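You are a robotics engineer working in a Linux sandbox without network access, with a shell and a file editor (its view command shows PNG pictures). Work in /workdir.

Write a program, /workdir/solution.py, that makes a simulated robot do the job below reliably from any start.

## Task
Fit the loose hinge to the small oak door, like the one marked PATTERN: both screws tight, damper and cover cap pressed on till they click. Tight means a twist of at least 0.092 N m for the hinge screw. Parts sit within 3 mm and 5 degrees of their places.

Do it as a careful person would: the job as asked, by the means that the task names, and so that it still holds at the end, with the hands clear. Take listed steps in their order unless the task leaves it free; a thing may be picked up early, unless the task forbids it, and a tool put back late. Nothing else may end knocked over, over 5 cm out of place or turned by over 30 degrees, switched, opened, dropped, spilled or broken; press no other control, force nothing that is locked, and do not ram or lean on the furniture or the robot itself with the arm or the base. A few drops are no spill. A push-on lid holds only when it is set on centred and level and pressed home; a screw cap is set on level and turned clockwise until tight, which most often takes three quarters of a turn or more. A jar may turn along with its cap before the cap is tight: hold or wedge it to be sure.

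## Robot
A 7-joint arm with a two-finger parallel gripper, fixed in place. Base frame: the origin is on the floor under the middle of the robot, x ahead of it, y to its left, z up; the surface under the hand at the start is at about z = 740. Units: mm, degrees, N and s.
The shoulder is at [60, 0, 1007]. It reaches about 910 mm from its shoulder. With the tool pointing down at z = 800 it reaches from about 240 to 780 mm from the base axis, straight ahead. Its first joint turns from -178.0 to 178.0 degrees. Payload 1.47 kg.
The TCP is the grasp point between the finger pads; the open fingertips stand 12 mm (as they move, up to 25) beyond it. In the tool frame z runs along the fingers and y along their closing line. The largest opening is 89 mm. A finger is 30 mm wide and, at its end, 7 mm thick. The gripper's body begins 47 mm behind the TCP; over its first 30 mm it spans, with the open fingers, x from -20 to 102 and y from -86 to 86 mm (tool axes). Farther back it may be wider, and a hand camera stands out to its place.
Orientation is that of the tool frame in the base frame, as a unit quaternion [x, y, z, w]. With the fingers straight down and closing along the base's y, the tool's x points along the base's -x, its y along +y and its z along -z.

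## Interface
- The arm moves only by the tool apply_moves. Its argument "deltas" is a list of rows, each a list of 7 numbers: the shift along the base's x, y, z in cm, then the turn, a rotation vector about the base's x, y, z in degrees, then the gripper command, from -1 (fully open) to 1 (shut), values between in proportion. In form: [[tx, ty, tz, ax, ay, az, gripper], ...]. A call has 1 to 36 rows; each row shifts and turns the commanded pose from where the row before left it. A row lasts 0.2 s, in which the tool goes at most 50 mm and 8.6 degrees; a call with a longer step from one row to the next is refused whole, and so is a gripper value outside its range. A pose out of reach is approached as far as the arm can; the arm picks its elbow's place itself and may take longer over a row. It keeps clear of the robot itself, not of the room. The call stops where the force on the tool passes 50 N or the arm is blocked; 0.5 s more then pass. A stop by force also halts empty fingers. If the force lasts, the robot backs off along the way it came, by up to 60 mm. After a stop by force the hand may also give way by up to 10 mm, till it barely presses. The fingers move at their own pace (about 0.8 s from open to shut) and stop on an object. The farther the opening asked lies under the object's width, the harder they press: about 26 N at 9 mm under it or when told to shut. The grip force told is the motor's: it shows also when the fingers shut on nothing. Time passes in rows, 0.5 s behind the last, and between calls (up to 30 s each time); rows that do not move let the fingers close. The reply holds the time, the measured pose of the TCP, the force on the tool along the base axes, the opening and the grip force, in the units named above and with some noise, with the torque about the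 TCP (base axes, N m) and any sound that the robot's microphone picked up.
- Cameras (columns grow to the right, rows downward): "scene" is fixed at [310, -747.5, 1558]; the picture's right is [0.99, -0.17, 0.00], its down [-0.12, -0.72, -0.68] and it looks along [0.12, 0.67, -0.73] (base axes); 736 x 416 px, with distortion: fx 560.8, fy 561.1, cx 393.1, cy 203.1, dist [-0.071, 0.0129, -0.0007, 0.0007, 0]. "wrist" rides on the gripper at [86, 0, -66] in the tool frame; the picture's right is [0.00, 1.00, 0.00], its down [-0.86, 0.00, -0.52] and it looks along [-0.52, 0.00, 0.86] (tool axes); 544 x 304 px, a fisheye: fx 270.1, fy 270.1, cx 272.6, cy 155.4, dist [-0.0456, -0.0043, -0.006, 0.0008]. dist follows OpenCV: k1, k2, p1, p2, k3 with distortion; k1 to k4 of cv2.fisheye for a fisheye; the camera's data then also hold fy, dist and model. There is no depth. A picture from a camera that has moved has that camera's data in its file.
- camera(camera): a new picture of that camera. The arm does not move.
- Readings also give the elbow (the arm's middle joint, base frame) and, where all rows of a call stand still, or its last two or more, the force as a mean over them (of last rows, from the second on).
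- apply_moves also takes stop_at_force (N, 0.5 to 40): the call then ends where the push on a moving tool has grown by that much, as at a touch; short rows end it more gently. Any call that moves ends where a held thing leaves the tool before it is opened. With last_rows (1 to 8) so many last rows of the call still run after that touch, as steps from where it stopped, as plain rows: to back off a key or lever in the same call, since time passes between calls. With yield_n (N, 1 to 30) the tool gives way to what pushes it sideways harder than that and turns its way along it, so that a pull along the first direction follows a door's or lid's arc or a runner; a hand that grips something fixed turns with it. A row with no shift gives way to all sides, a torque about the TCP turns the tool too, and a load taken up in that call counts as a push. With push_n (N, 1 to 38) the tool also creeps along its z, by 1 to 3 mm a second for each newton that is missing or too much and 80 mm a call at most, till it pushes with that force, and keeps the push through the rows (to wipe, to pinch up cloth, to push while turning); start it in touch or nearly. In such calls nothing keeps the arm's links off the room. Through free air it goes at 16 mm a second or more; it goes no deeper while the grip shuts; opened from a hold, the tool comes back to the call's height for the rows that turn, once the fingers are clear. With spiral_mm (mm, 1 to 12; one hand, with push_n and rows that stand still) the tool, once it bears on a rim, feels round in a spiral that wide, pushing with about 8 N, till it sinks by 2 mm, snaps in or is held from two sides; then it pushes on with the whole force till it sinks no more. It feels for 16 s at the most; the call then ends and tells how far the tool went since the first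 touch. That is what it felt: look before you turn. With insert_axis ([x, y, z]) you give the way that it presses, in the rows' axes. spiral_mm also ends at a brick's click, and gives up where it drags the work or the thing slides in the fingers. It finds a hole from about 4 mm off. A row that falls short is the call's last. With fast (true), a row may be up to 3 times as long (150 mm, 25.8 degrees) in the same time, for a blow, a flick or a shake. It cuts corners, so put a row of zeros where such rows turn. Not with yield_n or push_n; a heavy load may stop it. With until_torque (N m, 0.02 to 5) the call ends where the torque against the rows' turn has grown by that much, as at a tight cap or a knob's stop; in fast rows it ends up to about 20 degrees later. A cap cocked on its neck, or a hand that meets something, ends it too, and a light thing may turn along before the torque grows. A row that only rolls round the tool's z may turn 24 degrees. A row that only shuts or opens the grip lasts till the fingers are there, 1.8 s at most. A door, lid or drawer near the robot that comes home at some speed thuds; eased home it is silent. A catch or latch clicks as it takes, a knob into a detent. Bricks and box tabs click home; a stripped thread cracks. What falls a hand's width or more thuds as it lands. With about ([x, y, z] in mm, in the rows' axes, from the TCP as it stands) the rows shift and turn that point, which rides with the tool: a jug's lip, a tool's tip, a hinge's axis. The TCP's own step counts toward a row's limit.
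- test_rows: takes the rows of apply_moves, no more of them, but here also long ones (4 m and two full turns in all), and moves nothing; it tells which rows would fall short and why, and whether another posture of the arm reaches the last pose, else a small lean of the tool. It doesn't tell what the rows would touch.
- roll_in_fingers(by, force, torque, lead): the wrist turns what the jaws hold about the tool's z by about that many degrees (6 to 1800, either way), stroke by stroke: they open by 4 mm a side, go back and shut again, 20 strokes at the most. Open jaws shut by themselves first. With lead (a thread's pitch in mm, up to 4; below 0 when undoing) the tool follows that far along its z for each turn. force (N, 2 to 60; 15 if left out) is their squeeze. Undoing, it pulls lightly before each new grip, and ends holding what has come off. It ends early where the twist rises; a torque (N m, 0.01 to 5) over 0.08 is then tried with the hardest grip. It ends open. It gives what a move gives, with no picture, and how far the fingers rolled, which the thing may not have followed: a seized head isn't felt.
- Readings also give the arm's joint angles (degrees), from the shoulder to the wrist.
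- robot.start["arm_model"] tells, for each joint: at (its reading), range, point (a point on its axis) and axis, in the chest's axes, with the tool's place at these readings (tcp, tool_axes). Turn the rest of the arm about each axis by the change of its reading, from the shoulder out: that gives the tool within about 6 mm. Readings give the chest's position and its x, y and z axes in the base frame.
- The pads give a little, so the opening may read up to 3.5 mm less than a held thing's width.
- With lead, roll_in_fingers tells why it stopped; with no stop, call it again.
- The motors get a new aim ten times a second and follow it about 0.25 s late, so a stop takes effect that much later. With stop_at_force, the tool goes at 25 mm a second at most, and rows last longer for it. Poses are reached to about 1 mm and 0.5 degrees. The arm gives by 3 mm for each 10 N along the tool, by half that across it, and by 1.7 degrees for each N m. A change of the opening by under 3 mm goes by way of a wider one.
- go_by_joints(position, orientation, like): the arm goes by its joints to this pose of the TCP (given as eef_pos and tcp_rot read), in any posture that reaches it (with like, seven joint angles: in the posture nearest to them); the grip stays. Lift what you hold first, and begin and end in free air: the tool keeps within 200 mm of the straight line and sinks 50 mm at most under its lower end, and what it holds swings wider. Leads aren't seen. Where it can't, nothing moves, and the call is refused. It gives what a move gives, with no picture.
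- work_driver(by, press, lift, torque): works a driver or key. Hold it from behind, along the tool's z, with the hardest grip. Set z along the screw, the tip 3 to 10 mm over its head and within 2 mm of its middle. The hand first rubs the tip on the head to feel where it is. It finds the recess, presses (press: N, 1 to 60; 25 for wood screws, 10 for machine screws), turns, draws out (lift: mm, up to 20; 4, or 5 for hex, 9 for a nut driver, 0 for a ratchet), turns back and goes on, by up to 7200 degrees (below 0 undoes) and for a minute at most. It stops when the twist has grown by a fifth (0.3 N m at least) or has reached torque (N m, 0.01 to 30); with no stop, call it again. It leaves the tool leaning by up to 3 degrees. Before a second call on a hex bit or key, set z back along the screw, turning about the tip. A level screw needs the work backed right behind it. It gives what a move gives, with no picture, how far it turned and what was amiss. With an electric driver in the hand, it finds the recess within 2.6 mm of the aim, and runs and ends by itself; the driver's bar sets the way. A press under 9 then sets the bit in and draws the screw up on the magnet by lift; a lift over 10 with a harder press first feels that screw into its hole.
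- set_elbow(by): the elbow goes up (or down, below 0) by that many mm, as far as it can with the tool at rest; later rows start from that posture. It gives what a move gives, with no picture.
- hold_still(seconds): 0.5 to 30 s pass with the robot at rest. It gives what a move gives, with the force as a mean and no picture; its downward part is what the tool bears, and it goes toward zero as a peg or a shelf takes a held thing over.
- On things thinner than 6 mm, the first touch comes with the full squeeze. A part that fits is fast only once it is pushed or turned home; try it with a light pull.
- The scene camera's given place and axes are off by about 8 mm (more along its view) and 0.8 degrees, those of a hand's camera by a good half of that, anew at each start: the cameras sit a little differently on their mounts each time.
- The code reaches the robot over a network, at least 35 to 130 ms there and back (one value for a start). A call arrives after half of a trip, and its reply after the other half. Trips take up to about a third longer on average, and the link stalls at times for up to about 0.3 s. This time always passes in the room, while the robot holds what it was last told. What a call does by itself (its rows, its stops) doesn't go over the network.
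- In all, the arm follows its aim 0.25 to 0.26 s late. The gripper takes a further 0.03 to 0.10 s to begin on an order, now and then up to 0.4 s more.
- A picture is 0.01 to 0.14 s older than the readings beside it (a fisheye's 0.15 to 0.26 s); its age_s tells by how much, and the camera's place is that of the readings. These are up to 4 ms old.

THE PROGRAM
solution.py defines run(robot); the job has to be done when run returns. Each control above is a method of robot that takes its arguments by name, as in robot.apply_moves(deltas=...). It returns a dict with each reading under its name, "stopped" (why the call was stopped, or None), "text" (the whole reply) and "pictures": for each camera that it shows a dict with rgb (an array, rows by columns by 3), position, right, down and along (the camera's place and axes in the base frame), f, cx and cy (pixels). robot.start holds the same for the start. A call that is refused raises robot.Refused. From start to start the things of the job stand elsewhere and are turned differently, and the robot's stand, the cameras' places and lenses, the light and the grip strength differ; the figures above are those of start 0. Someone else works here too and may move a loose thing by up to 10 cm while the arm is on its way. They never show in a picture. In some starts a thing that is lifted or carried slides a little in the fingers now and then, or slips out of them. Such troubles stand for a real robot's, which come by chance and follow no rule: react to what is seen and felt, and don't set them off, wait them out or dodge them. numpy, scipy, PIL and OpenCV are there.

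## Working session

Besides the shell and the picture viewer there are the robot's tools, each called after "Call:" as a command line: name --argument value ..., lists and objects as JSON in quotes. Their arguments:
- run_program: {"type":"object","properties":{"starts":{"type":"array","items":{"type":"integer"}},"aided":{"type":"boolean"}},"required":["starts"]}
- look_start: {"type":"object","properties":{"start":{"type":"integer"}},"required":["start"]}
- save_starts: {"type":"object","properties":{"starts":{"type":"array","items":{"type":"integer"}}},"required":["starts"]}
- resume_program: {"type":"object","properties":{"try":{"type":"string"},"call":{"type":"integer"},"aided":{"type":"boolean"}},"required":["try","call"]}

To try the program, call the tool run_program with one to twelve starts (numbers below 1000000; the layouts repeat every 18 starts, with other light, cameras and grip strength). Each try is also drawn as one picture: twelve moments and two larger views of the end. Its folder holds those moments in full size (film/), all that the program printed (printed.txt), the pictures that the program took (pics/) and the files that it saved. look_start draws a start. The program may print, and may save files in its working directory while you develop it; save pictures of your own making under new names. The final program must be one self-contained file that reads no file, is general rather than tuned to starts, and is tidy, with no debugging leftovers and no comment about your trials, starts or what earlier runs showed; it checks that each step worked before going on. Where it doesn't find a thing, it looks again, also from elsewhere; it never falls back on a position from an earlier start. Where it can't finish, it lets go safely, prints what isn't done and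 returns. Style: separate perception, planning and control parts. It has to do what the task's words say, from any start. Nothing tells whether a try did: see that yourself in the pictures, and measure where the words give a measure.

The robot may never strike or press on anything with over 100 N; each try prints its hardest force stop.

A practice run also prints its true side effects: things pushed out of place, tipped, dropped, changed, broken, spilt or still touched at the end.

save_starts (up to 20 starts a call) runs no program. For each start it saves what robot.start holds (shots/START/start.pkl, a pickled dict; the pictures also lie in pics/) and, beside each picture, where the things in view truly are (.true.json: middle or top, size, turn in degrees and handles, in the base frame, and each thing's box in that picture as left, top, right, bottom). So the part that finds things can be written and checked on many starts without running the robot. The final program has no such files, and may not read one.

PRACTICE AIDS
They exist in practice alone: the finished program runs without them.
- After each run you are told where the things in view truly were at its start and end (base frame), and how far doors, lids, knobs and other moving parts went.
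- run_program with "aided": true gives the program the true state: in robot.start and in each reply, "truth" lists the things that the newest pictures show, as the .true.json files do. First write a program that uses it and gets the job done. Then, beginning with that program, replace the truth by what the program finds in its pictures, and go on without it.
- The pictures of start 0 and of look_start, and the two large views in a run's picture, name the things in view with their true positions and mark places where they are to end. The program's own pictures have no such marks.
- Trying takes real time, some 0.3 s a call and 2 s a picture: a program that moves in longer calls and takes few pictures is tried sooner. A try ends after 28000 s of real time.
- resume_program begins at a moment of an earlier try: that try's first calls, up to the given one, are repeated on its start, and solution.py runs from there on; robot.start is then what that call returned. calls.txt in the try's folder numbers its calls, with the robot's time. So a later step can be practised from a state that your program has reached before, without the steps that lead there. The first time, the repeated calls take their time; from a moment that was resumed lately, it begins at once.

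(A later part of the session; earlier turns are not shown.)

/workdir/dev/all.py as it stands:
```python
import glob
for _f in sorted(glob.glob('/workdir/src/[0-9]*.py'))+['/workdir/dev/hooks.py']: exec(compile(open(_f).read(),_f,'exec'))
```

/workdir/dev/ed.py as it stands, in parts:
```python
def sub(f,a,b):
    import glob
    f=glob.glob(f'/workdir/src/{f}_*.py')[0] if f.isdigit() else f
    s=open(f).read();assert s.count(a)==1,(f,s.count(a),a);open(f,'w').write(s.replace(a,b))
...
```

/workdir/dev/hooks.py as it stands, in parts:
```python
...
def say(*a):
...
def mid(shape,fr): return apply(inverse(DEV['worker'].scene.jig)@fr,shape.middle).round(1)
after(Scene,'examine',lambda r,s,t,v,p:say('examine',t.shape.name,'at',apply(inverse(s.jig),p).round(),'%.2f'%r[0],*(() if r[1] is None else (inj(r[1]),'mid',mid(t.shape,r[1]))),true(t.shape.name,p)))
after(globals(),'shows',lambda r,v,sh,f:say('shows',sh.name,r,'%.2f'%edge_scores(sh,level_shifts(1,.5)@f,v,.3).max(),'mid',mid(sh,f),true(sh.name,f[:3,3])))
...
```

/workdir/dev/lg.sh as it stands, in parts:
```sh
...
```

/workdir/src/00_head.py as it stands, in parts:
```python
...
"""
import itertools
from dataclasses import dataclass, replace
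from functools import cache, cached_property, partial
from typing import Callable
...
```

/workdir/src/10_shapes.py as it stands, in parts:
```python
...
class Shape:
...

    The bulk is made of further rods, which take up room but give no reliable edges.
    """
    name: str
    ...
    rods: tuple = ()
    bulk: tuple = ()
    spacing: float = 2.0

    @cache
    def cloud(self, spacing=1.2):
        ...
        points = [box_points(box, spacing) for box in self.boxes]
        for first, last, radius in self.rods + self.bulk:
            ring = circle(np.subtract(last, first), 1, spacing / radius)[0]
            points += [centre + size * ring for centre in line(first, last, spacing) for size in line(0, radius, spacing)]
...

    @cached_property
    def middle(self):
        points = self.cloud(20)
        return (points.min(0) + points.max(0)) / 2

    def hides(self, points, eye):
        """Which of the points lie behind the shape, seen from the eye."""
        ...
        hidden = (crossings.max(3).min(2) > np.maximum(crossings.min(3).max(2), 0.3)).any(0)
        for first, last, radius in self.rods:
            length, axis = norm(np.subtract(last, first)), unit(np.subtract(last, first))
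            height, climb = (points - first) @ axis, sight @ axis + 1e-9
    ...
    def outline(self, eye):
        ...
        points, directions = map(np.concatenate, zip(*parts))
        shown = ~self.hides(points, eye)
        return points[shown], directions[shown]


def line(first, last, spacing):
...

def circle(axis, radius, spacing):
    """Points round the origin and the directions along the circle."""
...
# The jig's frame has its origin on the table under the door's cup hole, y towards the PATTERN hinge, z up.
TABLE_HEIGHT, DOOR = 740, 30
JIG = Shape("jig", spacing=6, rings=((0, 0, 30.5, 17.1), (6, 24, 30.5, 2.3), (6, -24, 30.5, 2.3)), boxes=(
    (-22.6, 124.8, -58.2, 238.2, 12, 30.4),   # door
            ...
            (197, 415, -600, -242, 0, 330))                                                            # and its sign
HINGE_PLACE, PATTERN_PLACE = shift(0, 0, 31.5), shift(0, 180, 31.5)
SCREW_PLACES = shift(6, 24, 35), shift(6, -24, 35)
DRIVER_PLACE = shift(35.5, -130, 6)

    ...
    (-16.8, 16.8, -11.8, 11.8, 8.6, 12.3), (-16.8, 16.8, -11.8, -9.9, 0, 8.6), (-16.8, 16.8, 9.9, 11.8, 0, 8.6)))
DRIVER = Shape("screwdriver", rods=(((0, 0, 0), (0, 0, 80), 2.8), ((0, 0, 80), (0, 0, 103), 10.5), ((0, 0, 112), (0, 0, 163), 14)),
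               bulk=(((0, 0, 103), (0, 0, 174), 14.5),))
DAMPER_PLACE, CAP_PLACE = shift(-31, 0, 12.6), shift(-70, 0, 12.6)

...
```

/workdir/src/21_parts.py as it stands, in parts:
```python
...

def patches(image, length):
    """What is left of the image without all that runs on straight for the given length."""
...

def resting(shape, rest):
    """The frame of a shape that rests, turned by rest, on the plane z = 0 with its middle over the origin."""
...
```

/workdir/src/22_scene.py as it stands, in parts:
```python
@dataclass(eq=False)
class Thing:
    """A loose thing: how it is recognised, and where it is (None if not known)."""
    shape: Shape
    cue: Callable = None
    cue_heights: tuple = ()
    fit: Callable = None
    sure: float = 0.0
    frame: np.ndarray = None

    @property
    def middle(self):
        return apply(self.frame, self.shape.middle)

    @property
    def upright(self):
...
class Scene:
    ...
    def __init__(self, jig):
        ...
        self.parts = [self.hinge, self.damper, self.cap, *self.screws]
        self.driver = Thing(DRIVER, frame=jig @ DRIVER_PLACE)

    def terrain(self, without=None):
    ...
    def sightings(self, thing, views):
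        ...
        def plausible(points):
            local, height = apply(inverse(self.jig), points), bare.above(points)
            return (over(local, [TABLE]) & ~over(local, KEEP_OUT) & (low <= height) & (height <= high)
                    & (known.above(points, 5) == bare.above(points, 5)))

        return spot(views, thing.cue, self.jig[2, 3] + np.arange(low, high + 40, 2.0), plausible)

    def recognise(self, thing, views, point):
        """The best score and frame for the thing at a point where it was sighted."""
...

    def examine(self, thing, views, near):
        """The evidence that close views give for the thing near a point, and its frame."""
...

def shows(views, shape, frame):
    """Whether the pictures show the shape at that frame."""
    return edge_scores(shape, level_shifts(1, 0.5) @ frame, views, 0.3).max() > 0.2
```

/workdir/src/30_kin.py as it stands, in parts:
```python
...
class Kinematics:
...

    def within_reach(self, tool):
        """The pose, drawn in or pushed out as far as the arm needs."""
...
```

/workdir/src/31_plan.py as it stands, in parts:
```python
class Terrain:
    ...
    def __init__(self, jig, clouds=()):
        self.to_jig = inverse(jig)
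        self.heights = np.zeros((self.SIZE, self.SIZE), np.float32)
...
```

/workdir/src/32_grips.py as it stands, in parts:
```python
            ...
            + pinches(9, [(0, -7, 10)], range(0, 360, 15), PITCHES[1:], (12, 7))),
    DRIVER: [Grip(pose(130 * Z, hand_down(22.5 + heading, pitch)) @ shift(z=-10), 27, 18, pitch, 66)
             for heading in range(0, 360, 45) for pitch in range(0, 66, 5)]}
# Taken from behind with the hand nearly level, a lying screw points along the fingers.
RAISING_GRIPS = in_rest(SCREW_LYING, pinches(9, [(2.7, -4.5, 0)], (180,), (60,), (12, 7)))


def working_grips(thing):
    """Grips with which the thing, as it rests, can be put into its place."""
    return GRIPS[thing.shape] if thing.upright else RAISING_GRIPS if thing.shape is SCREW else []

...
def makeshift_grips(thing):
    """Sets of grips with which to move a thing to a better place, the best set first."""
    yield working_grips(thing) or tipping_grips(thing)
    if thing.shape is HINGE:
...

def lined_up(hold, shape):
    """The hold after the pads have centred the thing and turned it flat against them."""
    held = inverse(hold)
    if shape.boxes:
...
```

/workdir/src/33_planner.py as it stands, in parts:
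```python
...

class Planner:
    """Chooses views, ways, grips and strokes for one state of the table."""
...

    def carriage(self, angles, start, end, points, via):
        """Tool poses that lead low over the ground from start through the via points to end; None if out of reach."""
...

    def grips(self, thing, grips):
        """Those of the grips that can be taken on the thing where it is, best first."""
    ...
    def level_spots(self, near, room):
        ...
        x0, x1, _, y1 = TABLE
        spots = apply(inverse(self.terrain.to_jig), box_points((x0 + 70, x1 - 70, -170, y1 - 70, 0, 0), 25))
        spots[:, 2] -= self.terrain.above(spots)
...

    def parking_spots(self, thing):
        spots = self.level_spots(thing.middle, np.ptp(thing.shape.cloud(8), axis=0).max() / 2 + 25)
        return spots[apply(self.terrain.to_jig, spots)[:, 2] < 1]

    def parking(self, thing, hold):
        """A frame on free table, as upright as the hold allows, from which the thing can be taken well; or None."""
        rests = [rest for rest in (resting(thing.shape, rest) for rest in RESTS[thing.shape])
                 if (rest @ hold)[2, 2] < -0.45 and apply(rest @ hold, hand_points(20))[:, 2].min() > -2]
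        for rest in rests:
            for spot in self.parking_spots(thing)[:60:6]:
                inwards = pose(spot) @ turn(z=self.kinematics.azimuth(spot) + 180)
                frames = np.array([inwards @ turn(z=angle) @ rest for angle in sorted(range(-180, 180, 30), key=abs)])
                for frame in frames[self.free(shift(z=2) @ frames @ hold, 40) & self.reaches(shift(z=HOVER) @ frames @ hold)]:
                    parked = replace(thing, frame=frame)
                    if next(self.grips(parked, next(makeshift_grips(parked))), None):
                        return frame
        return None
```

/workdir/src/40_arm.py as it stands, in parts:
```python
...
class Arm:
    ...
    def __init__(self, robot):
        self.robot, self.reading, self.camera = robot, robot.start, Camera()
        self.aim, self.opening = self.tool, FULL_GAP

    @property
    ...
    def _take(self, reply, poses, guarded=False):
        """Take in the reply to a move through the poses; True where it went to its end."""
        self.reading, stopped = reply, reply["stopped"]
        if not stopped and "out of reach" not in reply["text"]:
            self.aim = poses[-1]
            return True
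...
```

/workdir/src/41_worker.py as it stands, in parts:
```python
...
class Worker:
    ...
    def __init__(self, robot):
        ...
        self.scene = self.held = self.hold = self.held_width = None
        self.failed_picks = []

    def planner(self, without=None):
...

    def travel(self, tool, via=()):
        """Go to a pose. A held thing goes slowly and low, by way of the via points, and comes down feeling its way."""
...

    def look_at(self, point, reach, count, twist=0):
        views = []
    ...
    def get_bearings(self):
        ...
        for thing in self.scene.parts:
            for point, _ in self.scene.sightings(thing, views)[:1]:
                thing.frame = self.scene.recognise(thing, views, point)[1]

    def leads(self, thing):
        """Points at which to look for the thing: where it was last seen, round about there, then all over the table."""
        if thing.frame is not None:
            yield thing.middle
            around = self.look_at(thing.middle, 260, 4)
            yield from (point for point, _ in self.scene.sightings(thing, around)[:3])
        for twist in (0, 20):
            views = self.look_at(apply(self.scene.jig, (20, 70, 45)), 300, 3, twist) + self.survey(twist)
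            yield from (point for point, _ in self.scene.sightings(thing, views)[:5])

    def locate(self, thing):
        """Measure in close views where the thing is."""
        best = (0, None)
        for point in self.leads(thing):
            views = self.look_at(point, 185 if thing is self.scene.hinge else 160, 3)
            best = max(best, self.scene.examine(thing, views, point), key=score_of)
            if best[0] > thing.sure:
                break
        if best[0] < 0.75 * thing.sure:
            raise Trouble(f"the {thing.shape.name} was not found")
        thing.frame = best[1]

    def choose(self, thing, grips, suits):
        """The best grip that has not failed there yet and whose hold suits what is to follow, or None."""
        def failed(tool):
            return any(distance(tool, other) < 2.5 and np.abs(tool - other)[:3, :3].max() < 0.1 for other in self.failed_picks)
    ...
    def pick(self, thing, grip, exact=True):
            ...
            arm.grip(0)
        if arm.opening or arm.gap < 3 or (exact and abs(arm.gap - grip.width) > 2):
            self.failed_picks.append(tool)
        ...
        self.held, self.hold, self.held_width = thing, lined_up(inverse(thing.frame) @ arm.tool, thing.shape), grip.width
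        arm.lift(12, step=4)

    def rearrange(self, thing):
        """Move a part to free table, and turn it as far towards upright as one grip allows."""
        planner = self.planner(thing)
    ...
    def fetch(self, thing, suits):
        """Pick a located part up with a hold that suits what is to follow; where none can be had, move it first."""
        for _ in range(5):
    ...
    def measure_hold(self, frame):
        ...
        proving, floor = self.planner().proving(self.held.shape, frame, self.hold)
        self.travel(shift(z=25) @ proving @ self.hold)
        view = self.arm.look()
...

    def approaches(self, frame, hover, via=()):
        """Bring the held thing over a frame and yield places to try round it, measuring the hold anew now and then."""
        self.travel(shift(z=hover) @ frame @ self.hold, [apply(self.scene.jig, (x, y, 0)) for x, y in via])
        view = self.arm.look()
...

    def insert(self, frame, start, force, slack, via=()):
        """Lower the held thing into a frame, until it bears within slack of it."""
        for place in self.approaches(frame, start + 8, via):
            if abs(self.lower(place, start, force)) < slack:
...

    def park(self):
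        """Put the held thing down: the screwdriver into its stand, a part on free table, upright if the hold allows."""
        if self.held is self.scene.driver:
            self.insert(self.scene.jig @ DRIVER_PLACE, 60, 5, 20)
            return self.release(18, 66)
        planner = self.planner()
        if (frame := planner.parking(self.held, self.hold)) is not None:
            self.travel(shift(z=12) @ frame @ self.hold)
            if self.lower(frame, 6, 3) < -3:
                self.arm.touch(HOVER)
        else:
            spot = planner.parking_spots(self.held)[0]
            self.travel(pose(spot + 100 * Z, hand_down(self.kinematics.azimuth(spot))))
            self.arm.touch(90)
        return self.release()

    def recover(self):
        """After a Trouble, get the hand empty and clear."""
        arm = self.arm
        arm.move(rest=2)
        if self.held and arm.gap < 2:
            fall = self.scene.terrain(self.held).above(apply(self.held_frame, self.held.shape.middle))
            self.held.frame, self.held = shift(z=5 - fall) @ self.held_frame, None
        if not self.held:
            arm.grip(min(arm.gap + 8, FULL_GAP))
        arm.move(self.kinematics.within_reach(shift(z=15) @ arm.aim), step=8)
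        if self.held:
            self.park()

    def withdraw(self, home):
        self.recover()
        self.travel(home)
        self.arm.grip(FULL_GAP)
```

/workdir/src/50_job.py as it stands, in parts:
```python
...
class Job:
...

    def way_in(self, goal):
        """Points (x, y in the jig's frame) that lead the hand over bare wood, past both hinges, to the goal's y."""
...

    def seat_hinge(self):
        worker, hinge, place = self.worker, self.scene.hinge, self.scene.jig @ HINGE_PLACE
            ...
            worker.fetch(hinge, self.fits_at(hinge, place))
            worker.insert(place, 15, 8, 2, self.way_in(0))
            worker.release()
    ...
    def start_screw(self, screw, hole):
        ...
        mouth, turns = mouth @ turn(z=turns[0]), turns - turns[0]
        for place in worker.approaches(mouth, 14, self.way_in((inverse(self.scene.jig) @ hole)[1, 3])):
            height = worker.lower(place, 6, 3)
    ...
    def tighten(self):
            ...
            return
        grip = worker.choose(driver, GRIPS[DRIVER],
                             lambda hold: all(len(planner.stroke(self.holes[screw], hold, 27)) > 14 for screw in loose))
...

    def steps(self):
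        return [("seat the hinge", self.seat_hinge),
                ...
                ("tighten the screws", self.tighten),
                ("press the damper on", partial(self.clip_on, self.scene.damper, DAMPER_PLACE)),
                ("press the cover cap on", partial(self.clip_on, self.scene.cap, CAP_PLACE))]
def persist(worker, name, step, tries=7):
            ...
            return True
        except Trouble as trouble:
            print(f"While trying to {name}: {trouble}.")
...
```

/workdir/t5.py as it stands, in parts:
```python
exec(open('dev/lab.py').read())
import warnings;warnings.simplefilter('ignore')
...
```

View /workdir/pics/m.png

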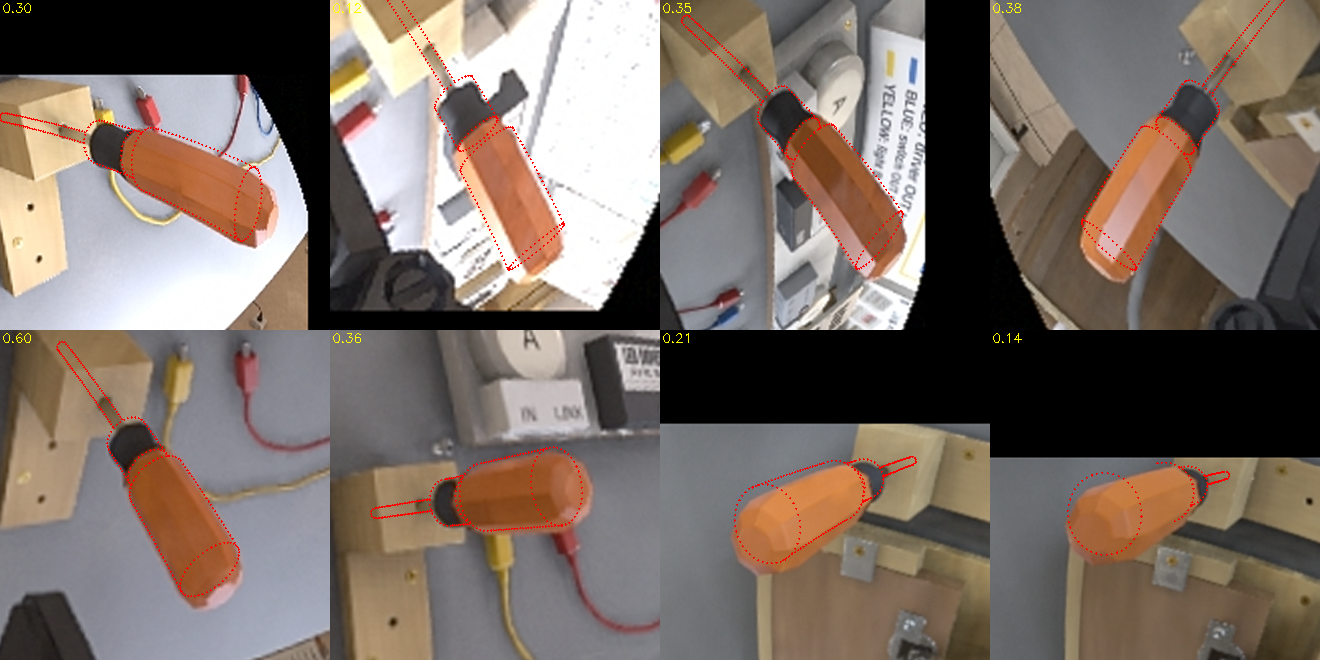

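```bash
cd /workdir && cp -r src src_old2 && python - <<'E'
import sys;sys.path.insert(0,'dev')
from ed import *
# ---- shapes
sub('10','''    The bulk is made of further rods, which take up room but give no reliable edges.
''','''    The bulk is made of further rods, which take up room but give no reliable edges; the hull, if there is one, lists
    the corners of a convex part that shows by its silhouette alone.
''')
sub('10','''    bulk: tuple = ()
''','''    bulk: tuple = ()
    hull: np.ndarray = None
''')
sub('10','''        for first, last, radius in self.rods:
            length''','''        for first, last, radius in self.rods + self.bulk:
            length''')
sub('10','''        shown = ~self.hides(points, eye)
        return points[shown], directions[shown]
''','''        shown = ~self.hides(points, eye)
        parts = [(points[shown], directions[shown])] + ([] if self.hull is None else silhouette(self.hull, eye))
        return map(np.concatenate, zip(*parts))
''')
sub('10','''def circle(axis''','''def silhouette(corners, eye):
    """The strokes that bound a convex body, seen from the eye."""
    seen = (corners - eye) @ np.linalg.svd([corners.mean(0) - eye])[2].T
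    rim = corners[cv2.convexHull(np.float32(seen[:, 1:] / seen[:, :1]), returnPoints=False)[:, 0]]
    return [stroke(first, last, 2) for first, last in zip(rim, np.roll(rim, 1, 0))]


def circle(axis''')
sub('10','''TABLE_HEIGHT, DOOR = 740, 30
''','''TABLE_HEIGHT = 740
''')
sub('10','''HINGE_PLACE, PATTERN_PLACE''','''CLAMPS = ((33, 68, -80, -41), (33, 68, 220, 260))   # these glint like screws
# Where a part that slips out would be hard to get at: the cups, the hinges, the slot behind the front rail, the stand.
PITFALLS = ((-22, 20, -20, 20), (-22, 20, 160, 200), (-95, 25, -40, 40), (-95, 25, 140, 220), (-70, -20, -75, 255),
            (-90, 90, -190, -75), (0, 75, -170, -90))
HINGE_PLACE, PATTERN_PLACE''')
sub('10','DRIVER_PLACE = shift(35.5, -130, 6)','DRIVER_PLACE = shift(35.5, -130, 6) @ turn(z=22.5)')
between('10','DRIVER = Shape','DAMPER_PLACE, CAP_PLACE','''HANDLE = np.array([rot(angle * Z) @ (radius, 0, z) for angle in np.arange(22.5, 360, 45)
                   for z, radius in ((103, 11.5), (120, 13.8), (150, 14.3), (165, 12.5), (174, 7))])
DRIVER = Shape("screwdriver", rods=(((0, 0, 0), (0, 0, 80), 2.8), ((0, 0, 82), (0, 0, 103), 10)),
               bulk=(((0, 0, 103), (0, 0, 174), 14),), hull=HANDLE)
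''')
# ---- perception
sub('21','''def patches(''','''def orange_cue(colours, scale):
    return blur(np.clip(np.minimum(colours[..., 2] - 0.38, colours[..., 1] - 0.15) / 0.12, 0, 1), 11 * scale)


def patches(''')
sub('21','''def resting(''','''def fit_driver(stand, views, handle, _floor):
    """The screwdriver's score and frame, given a point in its handle: in the stand, or else fallen over."""
    *aside, height = apply(inverse(stand), handle)
    if norm(aside) < 18 and height > 105:
        return 1, stand
    leans = [turn(y=lean) @ shift(x, y, -z) for lean in range(50, 116, 3) for x in (-9, -3, 3, 9) for y in (-3, 0, 3)
             for z in range(115, 166, 10)]
    groups = [pose(handle) @ turn(z=heading) @ np.array(leans) for heading in range(0, 360, 4)]
    frame = best_of(DRIVER, groups, views, 2, (8, 8, 8, 5, 5, 5))[1]
    frame = pose(frame[:3, 3]) @ turn(z=bearing(frame[:3, 2])) @ turn(y=angle_between(frame[:3, 2], Z))
    return edge_scores(DRIVER, [frame], views)[0], frame


def resting(''')
between('22','@dataclass(eq=False)','    frame: np','''@dataclass(eq=False)
class Thing:
    """A loose thing: how it is recognised, and where it is (None if not known)."""
    shape: Shape
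    cue: Callable
    cue_heights: tuple
    fit: Callable
    sure: float
''')
sub('22','''        self.driver = Thing(DRIVER, frame=jig @ DRIVER_PLACE)
''','''        self.driver = Thing(DRIVER, orange_cue, (10, 110), partial(fit_driver, jig @ DRIVER_PLACE), 1, jig @ DRIVER_PLACE)
        self.misses = []   # points at which the fingers shut on nothing
''')
sub('22','''            return (over(local, [TABLE]) & ~over(local, KEEP_OUT) & (low <= height) & (height <= high)
                    & (known.above(points, 5) == bare.above(points, 5)))
''','''            missed = sum(norm((points - miss)[:, :2]) < 15 for miss in self.misses)
            return (over(local, [TABLE]) & ~over(local, KEEP_OUT + CLAMPS) & (low <= height) & (height <= high)
                    & (known.above(points, 5) == bare.above(points, 5)) & (missed < 2))
''')
sub('22','''    def examine(''','''    def candidates(self, thing, views, count):
        """Frames in which these views may show the thing, the likeliest first."""
        results = []
        for point, vote in self.sightings(thing, views)[:count]:
            score, frame = self.recognise(thing, views, point)
            results.append((score + vote, frame))
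        return [frame for _, frame in sorted(results, key=score_of, reverse=True) if frame is not None]

    def examine(''')
E
```

```text
(no output)
```

```bash
cd /workdir && python - <<'E'
import sys;sys.path.insert(0,'dev')
from ed import *
sub('00','import itertools\n','import itertools\nfrom contextlib import suppress\n')
sub('10','''    def hides(self''','''    @cached_property
    def size(self):
        return np.ptp(self.cloud(20), axis=0).max()

    def hides(self''')
between('22','    def recognise(','\n\ndef shows','''    def candidates(self, thing, views, count, near=None):
        """The evidence and the frame for each of the thing's best sightings, all over or near a point; the best first."""
        sightings = [(point, vote) for point, vote in self.sightings(thing, views)
                     if near is None or norm((point - near)[:2]) < 20 + thing.shape.size / 3]
        bare, known, results = Terrain(self.jig), self.terrain(thing), []
        for point, vote in sightings[:count]:
            if clear := best_views(views, point, known):
                score, frame = thing.fit(clear, point, point[2] - bare.above(point))
                results.append((score + vote, frame))
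        return sorted(results, key=score_of, reverse=True)
''')
sub('30','''    def within_reach(''','''    def twisted(self, angles, tool):
        """Whether the arm holds the tool in another posture than the one that is planned with."""
        return np.abs(self.solve([tool])[0][0] - angles).max() > 110

    def within_reach(''')
sub('31','self.to_jig = inverse(jig)','self.jig, self.to_jig = jig, inverse(jig)')
sub('32','hand_down(22.5 + heading, pitch)','hand_down(heading, pitch)')
sub('32','''

def working_grips''','''
LIFTING_GRIPS = [Grip(turn(y=-90) @ shift(along, 0, -11) @ pinch(heading, side * pitch), 27, spare, -pitch - spare)
                 for along in (130, 145) for heading, side in ((180, 1), (0, -1)) for pitch in range(0, 61, 10)
                 for spare in (18, 8)]


def working_grips''')
sub('32','''(60,), (12, 7)))

LIFTING''','''(60,), (12, 7)))
# So does a lying screwdriver; but its length lets the hand set it up with a steeper grip as well.
LIFTING''')
between('32','    yield working_grips(thing) or','\n\ndef lined_up','''    if thing.shape is DRIVER:
        return [LIFTING_GRIPS, askew(LIFTING_GRIPS, (0,))]
    if thing.shape is HINGE:
        return [GRIPS[HINGE], askew(GRIPS[HINGE], (0, 25, -25))]
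    all_round = grabs(thing)
    return [working_grips(thing) or tipping_grips(thing), all_round, askew(all_round[1::2], (0,))]
''')
sub('33','''class Planner:''','''def detour(jig, start, end):
    """The corners of a short way between two points that keeps off the pitfalls as far as it can."""
    def cost(way):
        steps = np.concatenate([line(first, last, 2) for first, last in zip(way, way[1:])])
        return len(steps) + 4 * sum(over(steps, [box]).sum() for box in PITFALLS)

    start, end = apply(inverse(jig), [start, end]) * [1, 1, 0]
    ways = ([start, *via, end] for count in range(4) for via in itertools.permutations(WAYPOINTS, count))
    return apply(jig, min(ways, key=cost))


class Planner:''')
sub('10','''HINGE_PLACE, PATTERN_PLACE''','''WAYPOINTS = ((-120, -60, 0), (-120, 80, 0), (-120, 270, 0), (45, 0, 0), (45, 80, 0), (60, 260, 0), (120, -60, 0))
HINGE_PLACE, PATTERN_PLACE''')
between('33','    def carriage(','    def grips(','''    def carriage(self, angles, start, end, points):
        """Tool poses that lead low over the ground from start to end; none if out of reach or if the wrist might flip."""
        first, last = self.kinematics.solve([start], angles)[0][0], self.kinematics.solve([end])[0][0]
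        way = detour(self.terrain.jig, start[:3, 3], end[:3, 3])
        for corners in (way, way[[0, -1]]):
            ways = np.r_[0, np.cumsum(norm(np.diff(corners, axis=0)))]
            postures = np.linspace(first, last, int(max(ways[-1] / 16, np.abs(last - first).max() / 6)) + 2)
            tools, steps = self.kinematics.forward(postures)[0], np.arange(len(postures))
            tools[:, :3, 3] = np.transpose([np.interp(steps / steps[-1] * ways[-1], ways, axis) for axis in corners.T])
            tools[0], tools[-1] = start, end
            lowest = tools[:, 2, 3] + 8 - self.terrain.clearance(tools, points, 12)
            lowest[[0, -1]] = np.maximum(lowest, tools[:, 2, 3])[[0, -1]]
            tools[:, 2, 3] = (lowest - 12 * np.maximum(np.abs(steps - steps[:, None]) - 1, 0)).max(1)
            if first[5] * last[5] > 0 and self.reaches(tools, postures).all():
                return list(tools)
        return []

''')
sub('33','apply(inverse(self.terrain.to_jig), box_points','apply(self.terrain.jig, box_points')
between('33','    def parking_spots(','        rests = [','''    def parking_spots(self, thing):
        spots = self.level_spots(thing.middle, min(thing.shape.size / 2 + 25, 80))
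        return spots[apply(self.terrain.to_jig, spots)[:, 2] < 1][:60:6]

    def stand(self, hold):
        """The least turned frame in which the screwdriver can be set into its stand with this hold, or None."""
        frames = self.terrain.jig @ DRIVER_PLACE @ np.array([turn(z=yaw) for yaw in sorted(range(-180, 180, 45), key=abs)])
        return next(iter(frames[self.free(frames @ hold, 45) & self.reaches(shift(z=66) @ frames @ hold)]), None)

    def parking(self, thing, hold):
        """A frame for the thing, as upright as the hold allows, from which it can be taken well; or None."""
        if thing.shape is DRIVER:
            return self.stand(hold)
''')
sub('33','in self.parking_spots(thing)[:60:6]:','in self.parking_spots(thing):')
sub('33','''                        return frame
        return None
''','''                        return frame
        return None

    def laying(self, thing, hold):
        """The tool pose over free table that, once lowered, leaves the held thing the least way to topple."""
        cloud, options = apply(inverse(hold), thing.shape.cloud(8)), []
        for spot, pitch in itertools.product(self.parking_spots(thing), range(-40, 61, 20)):
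            rotation = hand_down(self.kinematics.azimuth(spot), pitch)
            middle, bottom = rotation @ cloud.mean(0), (np.vstack([cloud, hand_points(40)]) @ rotation[2]).min()
            tool = pose(spot - (middle[0], middle[1], bottom - 40), rotation)
            if self.free([tool, shift(z=-38) @ tool], 40).all():
                options.append((middle[2] - bottom, tool))
        if not options:
            raise Trouble("there is no free table within reach")
        return min(options, key=score_of)[1]
''')
# ---- arm
between('40','''    @property
    def clicked''','''    @property
    def load''','''    @property
    def angles(self):
        return self.reading["joint angles"]

''')
sub('40','''        self.aim, self.opening = self.tool, FULL_GAP
''','''        self.aim, self.opening, self.clicks = self.tool, FULL_GAP, 0
''')
sub('40','''reply["stopped"]
''','''reply["stopped"]
        self.clicks += any(sound in reply.get("heard", "") for sound in ("snap", "click"))
''')
# ---- worker
sub('41','''        self.failed_picks = []
''','''        self.failed_picks, self.troubles_in_hand = [], 0
''')
between('41','    def travel(','    def look_at','''    def travel(self, tool):
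        """Go to a pose. A held thing goes slowly and low where the arm allows it, and comes down feeling its way."""
        arm, planner = self.arm, self.planner()
        points, path = hand_points(round(arm.gap)), []
        if self.held:
            points = np.vstack([points, apply(inverse(self.hold), self.held.shape.cloud(8))])
            path = planner.carriage(arm.angles, arm.aim, tool, points)
            arm.move(*path, step=21)
        if not path or self.kinematics.twisted(arm.angles, arm.aim):
            swing, posture = planner.route(arm.angles, arm.aim, tool, points)
            arm.move(swing[0])
            arm.swing(swing, posture)
        arm.move(tool, **{"step": 5, "stop_at_force": 6} if self.held else {})

''')
sub('41','''            for point, _ in self.scene.sightings(thing, views)[:1]:
                thing.frame = self.scene.recognise(thing, views, point)[1]
''','''            thing.frame = next((frame for _, frame in self.scene.candidates(thing, views, 3)), None)
''')
between('41','    def leads(','    def choose','''    def leads(self, thing):
        """Frames at which to look for the thing: where it was last seen, round about there, then all over the table."""
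        if thing.frame is not None:
            yield thing.frame
            around = self.look_at(thing.middle, 260, 4)
            yield from (frame for _, frame in self.scene.candidates(thing, around, 5)[:2])
        for twist in (0, 20):
            views = self.look_at(apply(self.scene.jig, (20, 70, 45)), 300, 3, twist) + self.survey(twist)
            yield from (frame for _, frame in self.scene.candidates(thing, views, 8)[:4])

    def locate(self, thing):
        """Measure in close views where the thing is."""
        best = (0, None)
        for lead in self.leads(thing):
            point = apply(lead, thing.shape.middle)
            views = self.look_at(point, 150 + thing.shape.size / 3, 3)
            best = max([best, *self.scene.candidates(thing, views, 2, point)], key=score_of)
            if best[0] > thing.sure:
                break
        if best[0] < 0.75 * thing.sure:
            self.scene.misses.clear()
            raise Trouble(f"the {thing.shape.name} was not found")
        thing.frame = best[1]

''')
sub('41','''        if arm.opening or arm.gap < 3''','''        if arm.gap < 3:
            self.scene.misses.append(thing.middle)
        if arm.opening or arm.gap < 3''')
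sub('41','''        arm.lift(12, step=4)
''','''        self.troubles_in_hand = 0
        arm.lift(12, step=4)
''')
sub('41','"""Move a part to free table, and turn it as far towards upright as one grip allows."""','"""Move a thing to where it can be taken well, and turn it as far towards upright as one grip allows."""')
sub('41','Pick a located part up','Pick a located thing up')
sub('41','def approaches(self, frame, hover, via=()):','def approaches(self, frame, hover):')
sub('41','@ self.hold, [apply(self.scene.jig, (x, y, 0)) for x, y in via])','@ self.hold)')
sub('41','slack, via=()):','slack):')
sub('41','start + 8, via):','start + 8):')
between('41','    def park(','    def withdraw','''    def park(self):
        """Put the held thing down: the screwdriver into its stand, a part on free table, upright if the hold allows."""
        frame = self.planner().parking(self.held, self.hold) if self.troubles_in_hand < 3 else None
        if frame is None:
            self.travel(self.planner().laying(self.held, self.hold))
            self.arm.touch(80)
            self.release()
        elif self.held is self.scene.driver:
            self.insert(frame, 60, 5, 20)
            self.release(18, 66)
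        else:
            self.travel(shift(z=12) @ frame @ self.hold)
            if self.lower(frame, 6, 3) < -3:
                self.arm.touch(HOVER)
            self.release()

    def recover(self):
        """After a Trouble, get the hand empty and clear."""
        arm = self.arm
        with suppress(Trouble):
            arm.move(rest=3)
        if self.held and arm.gap < 2:
            fall = self.scene.terrain(self.held).above(apply(self.held_frame, self.held.shape.middle))
            self.held.frame, self.held = shift(z=5 - fall) @ self.held_frame, None
        if not self.held:
            arm.grip(min(arm.gap + 8, FULL_GAP))
        arm.move(self.kinematics.within_reach(shift(z=15) @ arm.aim), step=8)
        if self.held:
            self.troubles_in_hand += 1
            self.park()

''')
# ---- job
between('50','    def way_in(','    def seat_hinge','')
sub('50',', self.way_in(0))',')')
sub('50',', self.way_in((inverse(self.scene.jig) @ hole)[1, 3]))',')')
between('50','        grip = worker.choose(driver','    def steps(','''        worker.locate(driver)
        worker.fetch(driver, lambda hold: all(len(planner.stroke(self.holes[screw], hold, 27)) > 14 for screw in loose))
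        for screw in loose:
            self.drive(screw, self.holes[screw])

    def put_driver_back(self):
        worker, driver = self.worker, self.scene.driver
        if worker.held:
            worker.park()
        for _ in range(3):
            worker.locate(driver)
            if distance(driver.frame, self.scene.jig @ DRIVER_PLACE) < 1:
                return
            worker.rearrange(driver)
        raise Trouble("the screwdriver is not in its stand")

    def clip_on(self, clip, offset):
        """Press the damper or the cap onto the hinge's arm until it clicks, and see that it stays."""
        worker, seat = self.worker, self.scene.hinge.frame @ offset
        if clip not in self.fast:
            worker.locate(clip)
            worker.fetch(clip, self.fits_at(clip, seat))
            clicks = self.arm.clicks
            for place in worker.approaches(seat, 24):
                worker.lower(place, 11, 20)
                if self.arm.clicks > clicks:
                    break
            self.fast.add(clip)
            worker.release()
        if not shows(worker.look_at(clip.middle, 160, 2), clip.shape, seat):
            self.fast.remove(clip)
            raise Trouble(f"the {clip.shape.name} did not stay on")

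''')
sub('50','''                ("press the damper on"''','''                ("put the screwdriver back", self.put_driver_back),
                ("measure the fixed hinge", partial(self.worker.locate, self.scene.hinge)),
                ("press the damper on"''')
sub('50','except Trouble as trouble','except (Trouble, worker.arm.robot.Refused) as trouble')
# hooks
sub('dev/hooks.py','''after(Scene,'examine',lambda r,s,t,v,p:say('examine',t.shape.name,'at',apply(inverse(s.jig),p).round(),'%.2f'%r[0],*(() if r[1] is None else (inj(r[1]),'mid',mid(t.shape,r[1]))),true(t.shape.name,p)))''',
'''after(Scene,'candidates',lambda r,s,t,v,n,p=None:say('examine',t.shape.name,'at',apply(inverse(s.jig),p).round(),*(('%.2f'%r[0][0],inj(r[0][1])[3:],'mid',mid(t.shape,r[0][1])) if r else ('none',)),true(t.shape.name,p)) if p is not None else n>3 and say('cands',t.shape.name,*['%.2f %s'%(e,mid(t.shape,f).round()) for e,f in r[:4]]))''')
E
cat > t6.py <<'E'
exec(open('dev/lab.py').read())
from scipy.optimize import minimize
cases=[]
for run in ('runs/026_start1','runs/026_start7','runs/026_start12','runs/025_start13'):
    V,jig=load(run);fr=jig@DRIVER_PLACE;c=apply(fr,(0,0,120))
    V=[v for v in V if v.p['call']<270 and 'held' not in v.p and v.sample(v.open,apply(fr,[(0,0,90),(0,0,175)])).min()>.5]
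    V.sort(key=lambda v:-(.3+np.sin(np.radians(angle_between(v.eye-c,Z))))*v.scale(c))
    cases.append([fr,V[:7]])
def mk(p):
    H=np.array([rot(a*Z)@(r,0,z) for a in np.arange(22.5,360,45) for z,r in p[:10].reshape(-1,2)])
    return Shape('d',rods=(((0,0,60),(0,0,80),2.8),((0,0,p[10]),(0,0,p[0]),p[11])),bulk=DRIVER.bulk,hull=H)
p=np.array([103,11.5,120,13.8,150,14.3,165,12.5,174,7,82,10.])
for it in range(3):
    sh=mk(p)
    for c in cases: c[0]=align(sh,c[0],c[1],(.5,.5,0,1.5,1.5,0),(4,3,2,1.5,1),c[0])
    f=lambda p:-np.mean([edge_scores(mk(p),[fr],V,.3)[0] for fr,V in cases])
    best=f(p)
    for k in range(12):
        for d in np.array([1,-1,.4,-.4])*(4 if k in(2,4,6) else 2 if k%2==0 else .7):
            while True:
                q=p.copy();q[k]+=d;s=f(q)
                if s<best: best,p=s,q
                else: break
    print(best,p)
sh=mk(p)
sheet([label(crop(v,apply(fr,(0,0,120)),70,330,[(sh,fr)]),'%.2f'%edge_scores(sh,[fr],[v],.3)[0]) for fr,V in cases for v in V[:2]],4)
E
time python t6.py
```

```text
-0.9807736416794299 [101.8   11.92 112.    13.8  159.6   14.02 170.6   12.5  174.     7.7   82.    10.  ]
-1.01985194344768 [102.6   12.2  115.2   14.08 163.6   14.02 170.6   12.22 174.     7.42  82.    10.28]
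-1.0248450070388093 [102.6   12.48 115.2   14.08 163.6   14.02 170.6   12.22 174.     7.42  82.    10.28]
real	0m6.467s
user	0m6.377s
sys	0m0.175s
```

View /workdir/pics/m.png

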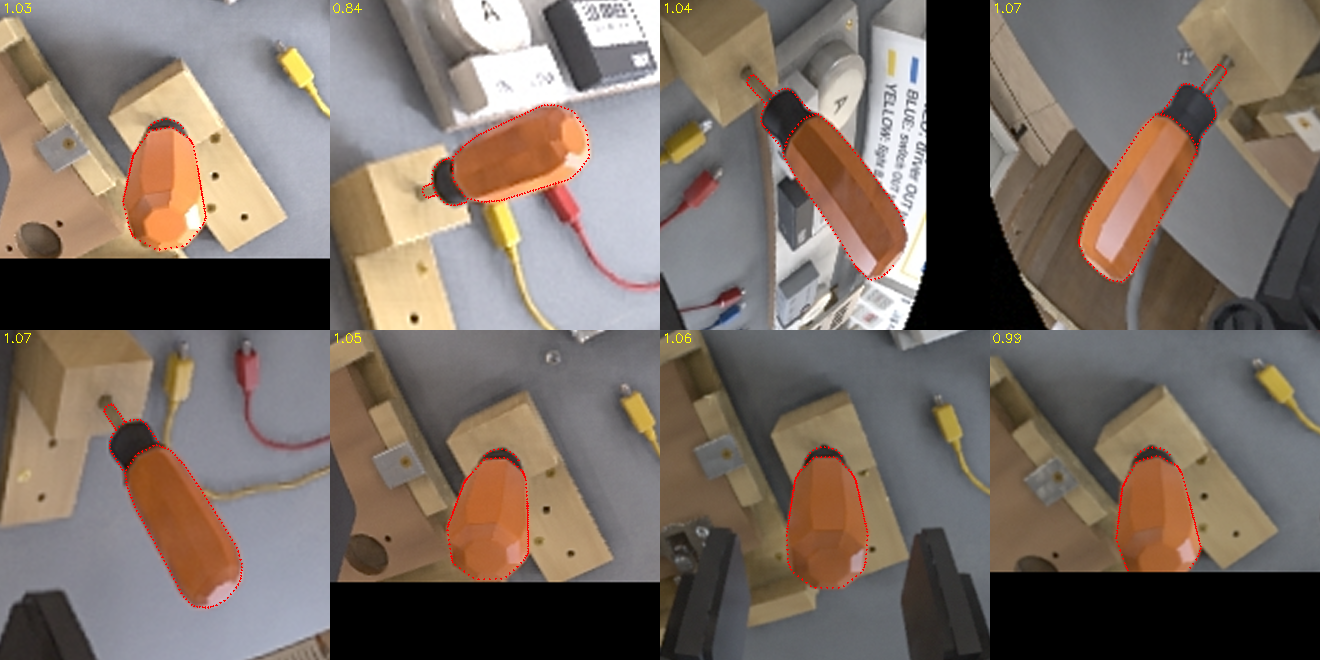

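```bash
cd /workdir && python - <<'E'
import sys;sys.path.insert(0,'dev')
from ed import *
sub('10','((103, 11.5), (120, 13.8), (150, 14.3), (165, 12.5), (174, 7))','((102.6, 12.4), (115, 14.1), (163.6, 14.1), (170.6, 12.2), (174, 7.4))')
sub('10','((0, 0, 82), (0, 0, 103), 10))','((0, 0, 82), (0, 0, 102.6), 10.3))')
sub('21','''        return 1, stand
''','''        return 1, align(DRIVER, stand, views, (0.2, 0.2, 0, 1.5, 1.5, 10), (8, 6, 4, 3, 2, 1), stand @ shift(z=30))
''')
sub('50','DRIVER_PLACE) < 1:','DRIVER_PLACE) < 4:')
E
cat > solution.py <<'E'
exec(open('/workdir/dev/all.py').read())
def run(robot):
    w=Worker(Spy(robot));DEV['verbose']=0
    try:
        w.get_bearings();j=Job(w);d=w.scene.driver
        rng=np.random.default_rng(int(w.scene.jig[0,3]))
        for k in range(3):
            w.locate(d);w.fetch(d,lambda h:len(w.planner(d).stroke(w.scene.jig@SCREW_PLACES[0],h,27))>14)
            a=rng.uniform(0,360);p=(rng.uniform(5,40),rng.uniform(-80,24),rng.uniform(45,65))
            w.travel(w.scene.jig@shift(*p)@turn(z=a)@turn(y=3)@turn(z=22.5-a)@w.hold)
            say('== LET GO',np.round(p),round(a))
            w.arm.grip(89);w.arm.move(rest=5)
            with suppress(Trouble): w.arm.lift(70)
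            d.frame,w.held=shift(z=-140)@w.held_frame,None
            if not persist(w,'back',j.put_driver_back,4): break
    except Exception: traceback.print_exc(file=__import__('sys').stdout,limit=-4)
    say('real %.0f'%(time.time()-DEV['t0']));dump()
E
```

```text
(no output)
```

Call:
run_program --starts '[13,2,15]' --aided true

```text
start 13: the program ran to its end; ended at 197 s after 117 calls; force stops 0; side effects: none; picture: runs/027_start13/film.png
truly, at the start (base frame, mm): loose cup hinge middle [631.0, 17.0, 755.0], turned -38.0 degrees; hinge screw middle [454.0, -476.0, 748.0], turned -156.0 degrees; clip-on damper middle [529.0, -11.0, 750.0], turned 73.0 degrees; hinge cover cap middle [417.0, -149.0, 746.0], turned -116.0 degrees; orange cross screwdriver middle [639.0, -455.0, 833.0], turned 0.0 degrees
truly, at the end (base frame, mm): loose cup hinge middle [631.0, 17.0, 755.0], turned -38.0 degrees; hinge screw middle [454.0, -476.0, 748.0], turned -156.0 degrees; hinge screw middle [481.0, -176.0, 748.0], turned 174.0 degrees; clip-on damper middle [529.0, -11.0, 750.0], turned 73.0 degrees; hinge cover cap middle [417.0, -149.0, 746.0], turned -116.0 degrees; orange cross screwdriver middle [564.0, -421.0, 765.0], turned -175.0 degrees; yellow plug middle [612.0, -541.0, 746.0], turned -176.0 degrees; red plug middle [613.0, -600.0, 746.0], turned -135.0 degrees; red link lead middle [555.0, -712.0, 743.0]
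While trying to back: the screwdriver cannot be gripped where it is.
While trying to back: the screwdriver cannot be gripped where it is.
While trying to back: the screwdriver cannot be gripped where it is.
While trying to back: the screwdriver cannot be gripped where it is.

start 2: the program ran to its end; ended at 253 s after 134 calls; force stops 0; side effects: none; picture: runs/027_start2/film.png
truly, at the start (base frame, mm): loose cup hinge middle [690.0, 367.0, 762.0], turned -65.0 degrees; hinge screw middle [442.0, 134.0, 748.0], turned -41.0 degrees; hinge screw middle [716.0, -67.0, 743.0], turned -15.0 degrees; clip-on damper middle [480.0, 366.0, 750.0], turned -15.0 degrees; hinge cover cap middle [556.0, 391.0, 746.0], turned -169.0 degrees; orange cross screwdriver middle [639.0, -105.0, 833.0], turned 0.0 degrees; yellow plug middle [696.0, -71.0, 746.0], turned 155.0 degrees; red plug middle [613.0, -250.0, 746.0], turned -135.0 degrees; red link lead middle [555.0, -362.0, 743.0]
truly, at the end (base frame, mm): loose cup hinge middle [690.0, 367.0, 762.0], turned -65.0 degrees; hinge screw middle [716.0, -67.0, 743.0], turned -15.0 degrees; clip-on damper middle [480.0, 366.0, 750.0], turned -15.0 degrees; hinge cover cap middle [556.0, 391.0, 746.0], turned -169.0 degrees; orange cross screwdriver middle [561.0, -21.0, 765.0], turned 180.0 degrees; yellow plug middle [696.0, -71.0, 746.0], turned 155.0 degrees; red plug middle [613.0, -250.0, 746.0], turned -135.0 degrees; red link lead middle [555.0, -362.0, 743.0]
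While trying to back: the screwdriver cannot be gripped where it is.
While trying to back: the screwdriver cannot be gripped where it is.
While trying to back: the screwdriver cannot be gripped where it is.
While trying to back: the screwdriver cannot be gripped where it is.

start 15: the program ran to its end; ended at 252 s after 140 calls; force stops 0; side effects: none; picture: runs/027_start15/film.png
truly, at the start (base frame, mm): loose cup hinge middle [703.0, 130.0, 751.0], turned -116.0 degrees; hinge screw middle [603.0, -425.0, 748.0], turned 60.0 degrees; hinge screw middle [465.0, -314.0, 748.0], turned -111.0 degrees; clip-on damper middle [441.0, -60.0, 750.0], turned 106.0 degrees; hinge cover cap middle [660.0, 6.0, 746.0], turned 137.0 degrees
truly, at the end (base frame, mm): loose cup hinge middle [703.0, 130.0, 751.0], turned -116.0 degrees; hinge screw middle [603.0, -425.0, 748.0], turned 60.0 degrees; hinge screw middle [465.0, -314.0, 748.0], turned -111.0 degrees; clip-on damper middle [441.0, -60.0, 750.0], turned 106.0 degrees; hinge cover cap middle [660.0, 6.0, 746.0], turned 137.0 degrees; orange cross screwdriver middle [669.0, -299.0, 765.0], turned -132.0 degrees; yellow plug middle [850.0, -410.0, 746.0], turned -131.0 degrees; red plug middle [893.0, -451.0, 746.0], turned -90.0 degrees; red link lead middle [931.0, -571.0, 743.0]
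While trying to back: the screwdriver cannot be gripped where it is.
While trying to back: the screwdriver cannot be gripped where it is.
While trying to back: the screwdriver cannot be gripped where it is.
While trying to back: the screwdriver cannot be gripped where it is.
```

```bash
cd /workdir && for s in 13 2 15; do dev/lg.sh 027_start$s | head -19; echo; done; python - <<'E'
exec(open('dev/lab.py').read())
ims=[]
for s in (13,2,15):
    V,jig=load(f'runs/027_start{s}')
    for v in V[-2:]:
        fr=v.p['frames'][-1];ims.append(crop(v,apply(fr,DRIVER.middle),110,400,[(DRIVER,fr)]))
sheet(ims[::2]+ims[1::2],3)
E
```

```text
[59] examine screwdriver at [36 -130 93.] 1.84 [23.3 -0.8 -0.2] mid [34.5 -130 93 ] true [34.7 -130 92.8] yaw 0 tilt 1
[59] grip screwdriver (array([-1.2, 1.2, 139.8, -45 , -10 , -0 ]), 27, 18, 10)
[65] shows screwdriver True 0.80 mid [34.5 -130 93 ] true [34.7 -130 92.8] yaw 0 tilt 1
[70] == LET GO [5 -79 50.] 84
[73] == back clock 113.8 real 111
[84] examine screwdriver at [5 -76 65.] 1.59 [-85.2 89.4 -180 ] mid [-40.9 -95.7 27 ] true [-40.3 -96 24.8] yaw -175 tilt 90
[84] grip screwdriver None
[84] grip screwdriver None
While trying to back: the screwdriver cannot be gripped where it is.
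[95] examine screwdriver at [-41 -96 27.] 1.50 [-85.2 89.8 -180 ] mid [-41.1 -95.7 25.8] true [-40.3 -96 24.8] yaw -175 tilt 90
[95] grip screwdriver None
[95] grip screwdriver None
While trying to back: the screwdriver cannot be gripped where it is.
[106] examine screwdriver at [-41 -96 26.] 1.43 [-85.2 89.7 -180 ] mid [-40.9 -95.3 25.9] true [-40.3 -96 24.8] yaw -175 tilt 90
[106] grip screwdriver None
[106] grip screwdriver None
While trying to back: the screwdriver cannot be gripped where it is.
[117] examine screwdriver at [-41 -95 26.] 1.44 [-85.2 89.7 -180 ] mid [-41.1 -95.3 25.8] true [-40.3 -96 24.8] yaw -175 tilt 90
[117] grip screwdriver None

[53] examine screwdriver at [36 -130 93.] 1.83 [25.7 -0.6 -0.2] mid [34.9 -130 93 ] true [34.8 -129.7 92.7] yaw 0 tilt 1
[53] grip screwdriver (array([0., 0., 140., -45., 0., -0.]), 27, 18, 0)
[59] shows screwdriver True 0.81 mid [34.9 -130 93 ] true [34.8 -129.7 92.7] yaw 0 tilt 1
[64] == LET GO [5 -79 50.] 84
[67] == back clock 97.1 real 100
[76] examine screwdriver at [6 -76 68.] 0.66 [-75.6 82.1 0 ] mid [-42.2 63.7 48 ] true [-43.2 -45.8 24.7] yaw -180 tilt 90
[88] cands screwdriver 1.68 [-44 -45 26.] 1.63 [-44 -45 26.] 1.22 [-43 -45 29.] 1.18 [-41 -45 29.]
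[101] examine screwdriver at [-44 -45 26.] 1.64 [89.7 88.9 0 ] mid [-43.9 -45.2 26.3] true [-43.2 -45.8 24.7] yaw -180 tilt 90
[101] grip screwdriver None
[101] grip screwdriver None
While trying to back: the screwdriver cannot be gripped where it is.
[112] examine screwdriver at [-44 -45 26.] 1.56 [-90.5 90 180 ] mid [-43.7 -45 25.9] true [-43.2 -45.8 24.7] yaw -180 tilt 90
[112] grip screwdriver None
[112] grip screwdriver None
While trying to back: the screwdriver cannot be gripped where it is.
[123] examine screwdriver at [-44 -45 26.] 1.59 [-90.4 89.8 -180 ] mid [-43.8 -45 25.6] true [-43.2 -45.8 24.7] yaw -180 tilt 90
[123] grip screwdriver None
[123] grip screwdriver None
While trying to back: the screwdriver cannot be gripped where it is.

[60] examine screwdriver at [36 -130 93.] 1.83 [21.7 -0.8 -0.3] mid [34.6 -130 93 ] true [34.9 -129.9 93 ] yaw 0 tilt 1
[60] grip screwdriver (array([0 , 5 , 138.7, -90 , -30 , 0 ]), 27, 18, 30)
[66] shows screwdriver True 1.02 mid [34.6 -130 93 ] true [34.9 -129.9 93 ] yaw 0 tilt 1
[70] == LET GO [10 -61 54.] 11
[73] == back clock 112.3 real 108
[86] examine screwdriver at [13 -62 71.] 0.52 [84.3 84.9 -180 ] mid [48.3 18.9 143 ] true [-42.3 -9.1 25 ] yaw -177 tilt 90
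[98] cands screwdriver 1.41 [-49 92 22.] 1.21 [-41 -8 31.] 0.91 [-51 -5 49.] 0.85 [-34 5 51.]
[107] examine screwdriver at [-49 92 22.] 1.64 [-87.2 89.9 180 ] mid [-42.5 -9 26.5] true [-42.3 -9.1 25 ] yaw -177 tilt 90
[107] grip screwdriver None
[107] grip screwdriver None
While trying to back: the screwdriver cannot be gripped where it is.
[118] examine screwdriver at [-42 -9 26.] 1.56 [-87.1 89.6 180 ] mid [-42.3 -8.3 26.2] true [-42.3 -9.1 25 ] yaw -177 tilt 90
[118] grip screwdriver None
[118] grip screwdriver None
While trying to back: the screwdriver cannot be gripped where it is.
[129] examine screwdriver at [-42 -8 26.] 1.56 [-87.2 89.7 180 ] mid [-42.3 -8.6 26.1] true [-42.3 -9.1 25 ] yaw -177 tilt 90
[129] grip screwdriver None
[129] grip screwdriver None
While trying to back: the screwdriver cannot be gripped where it is.
```

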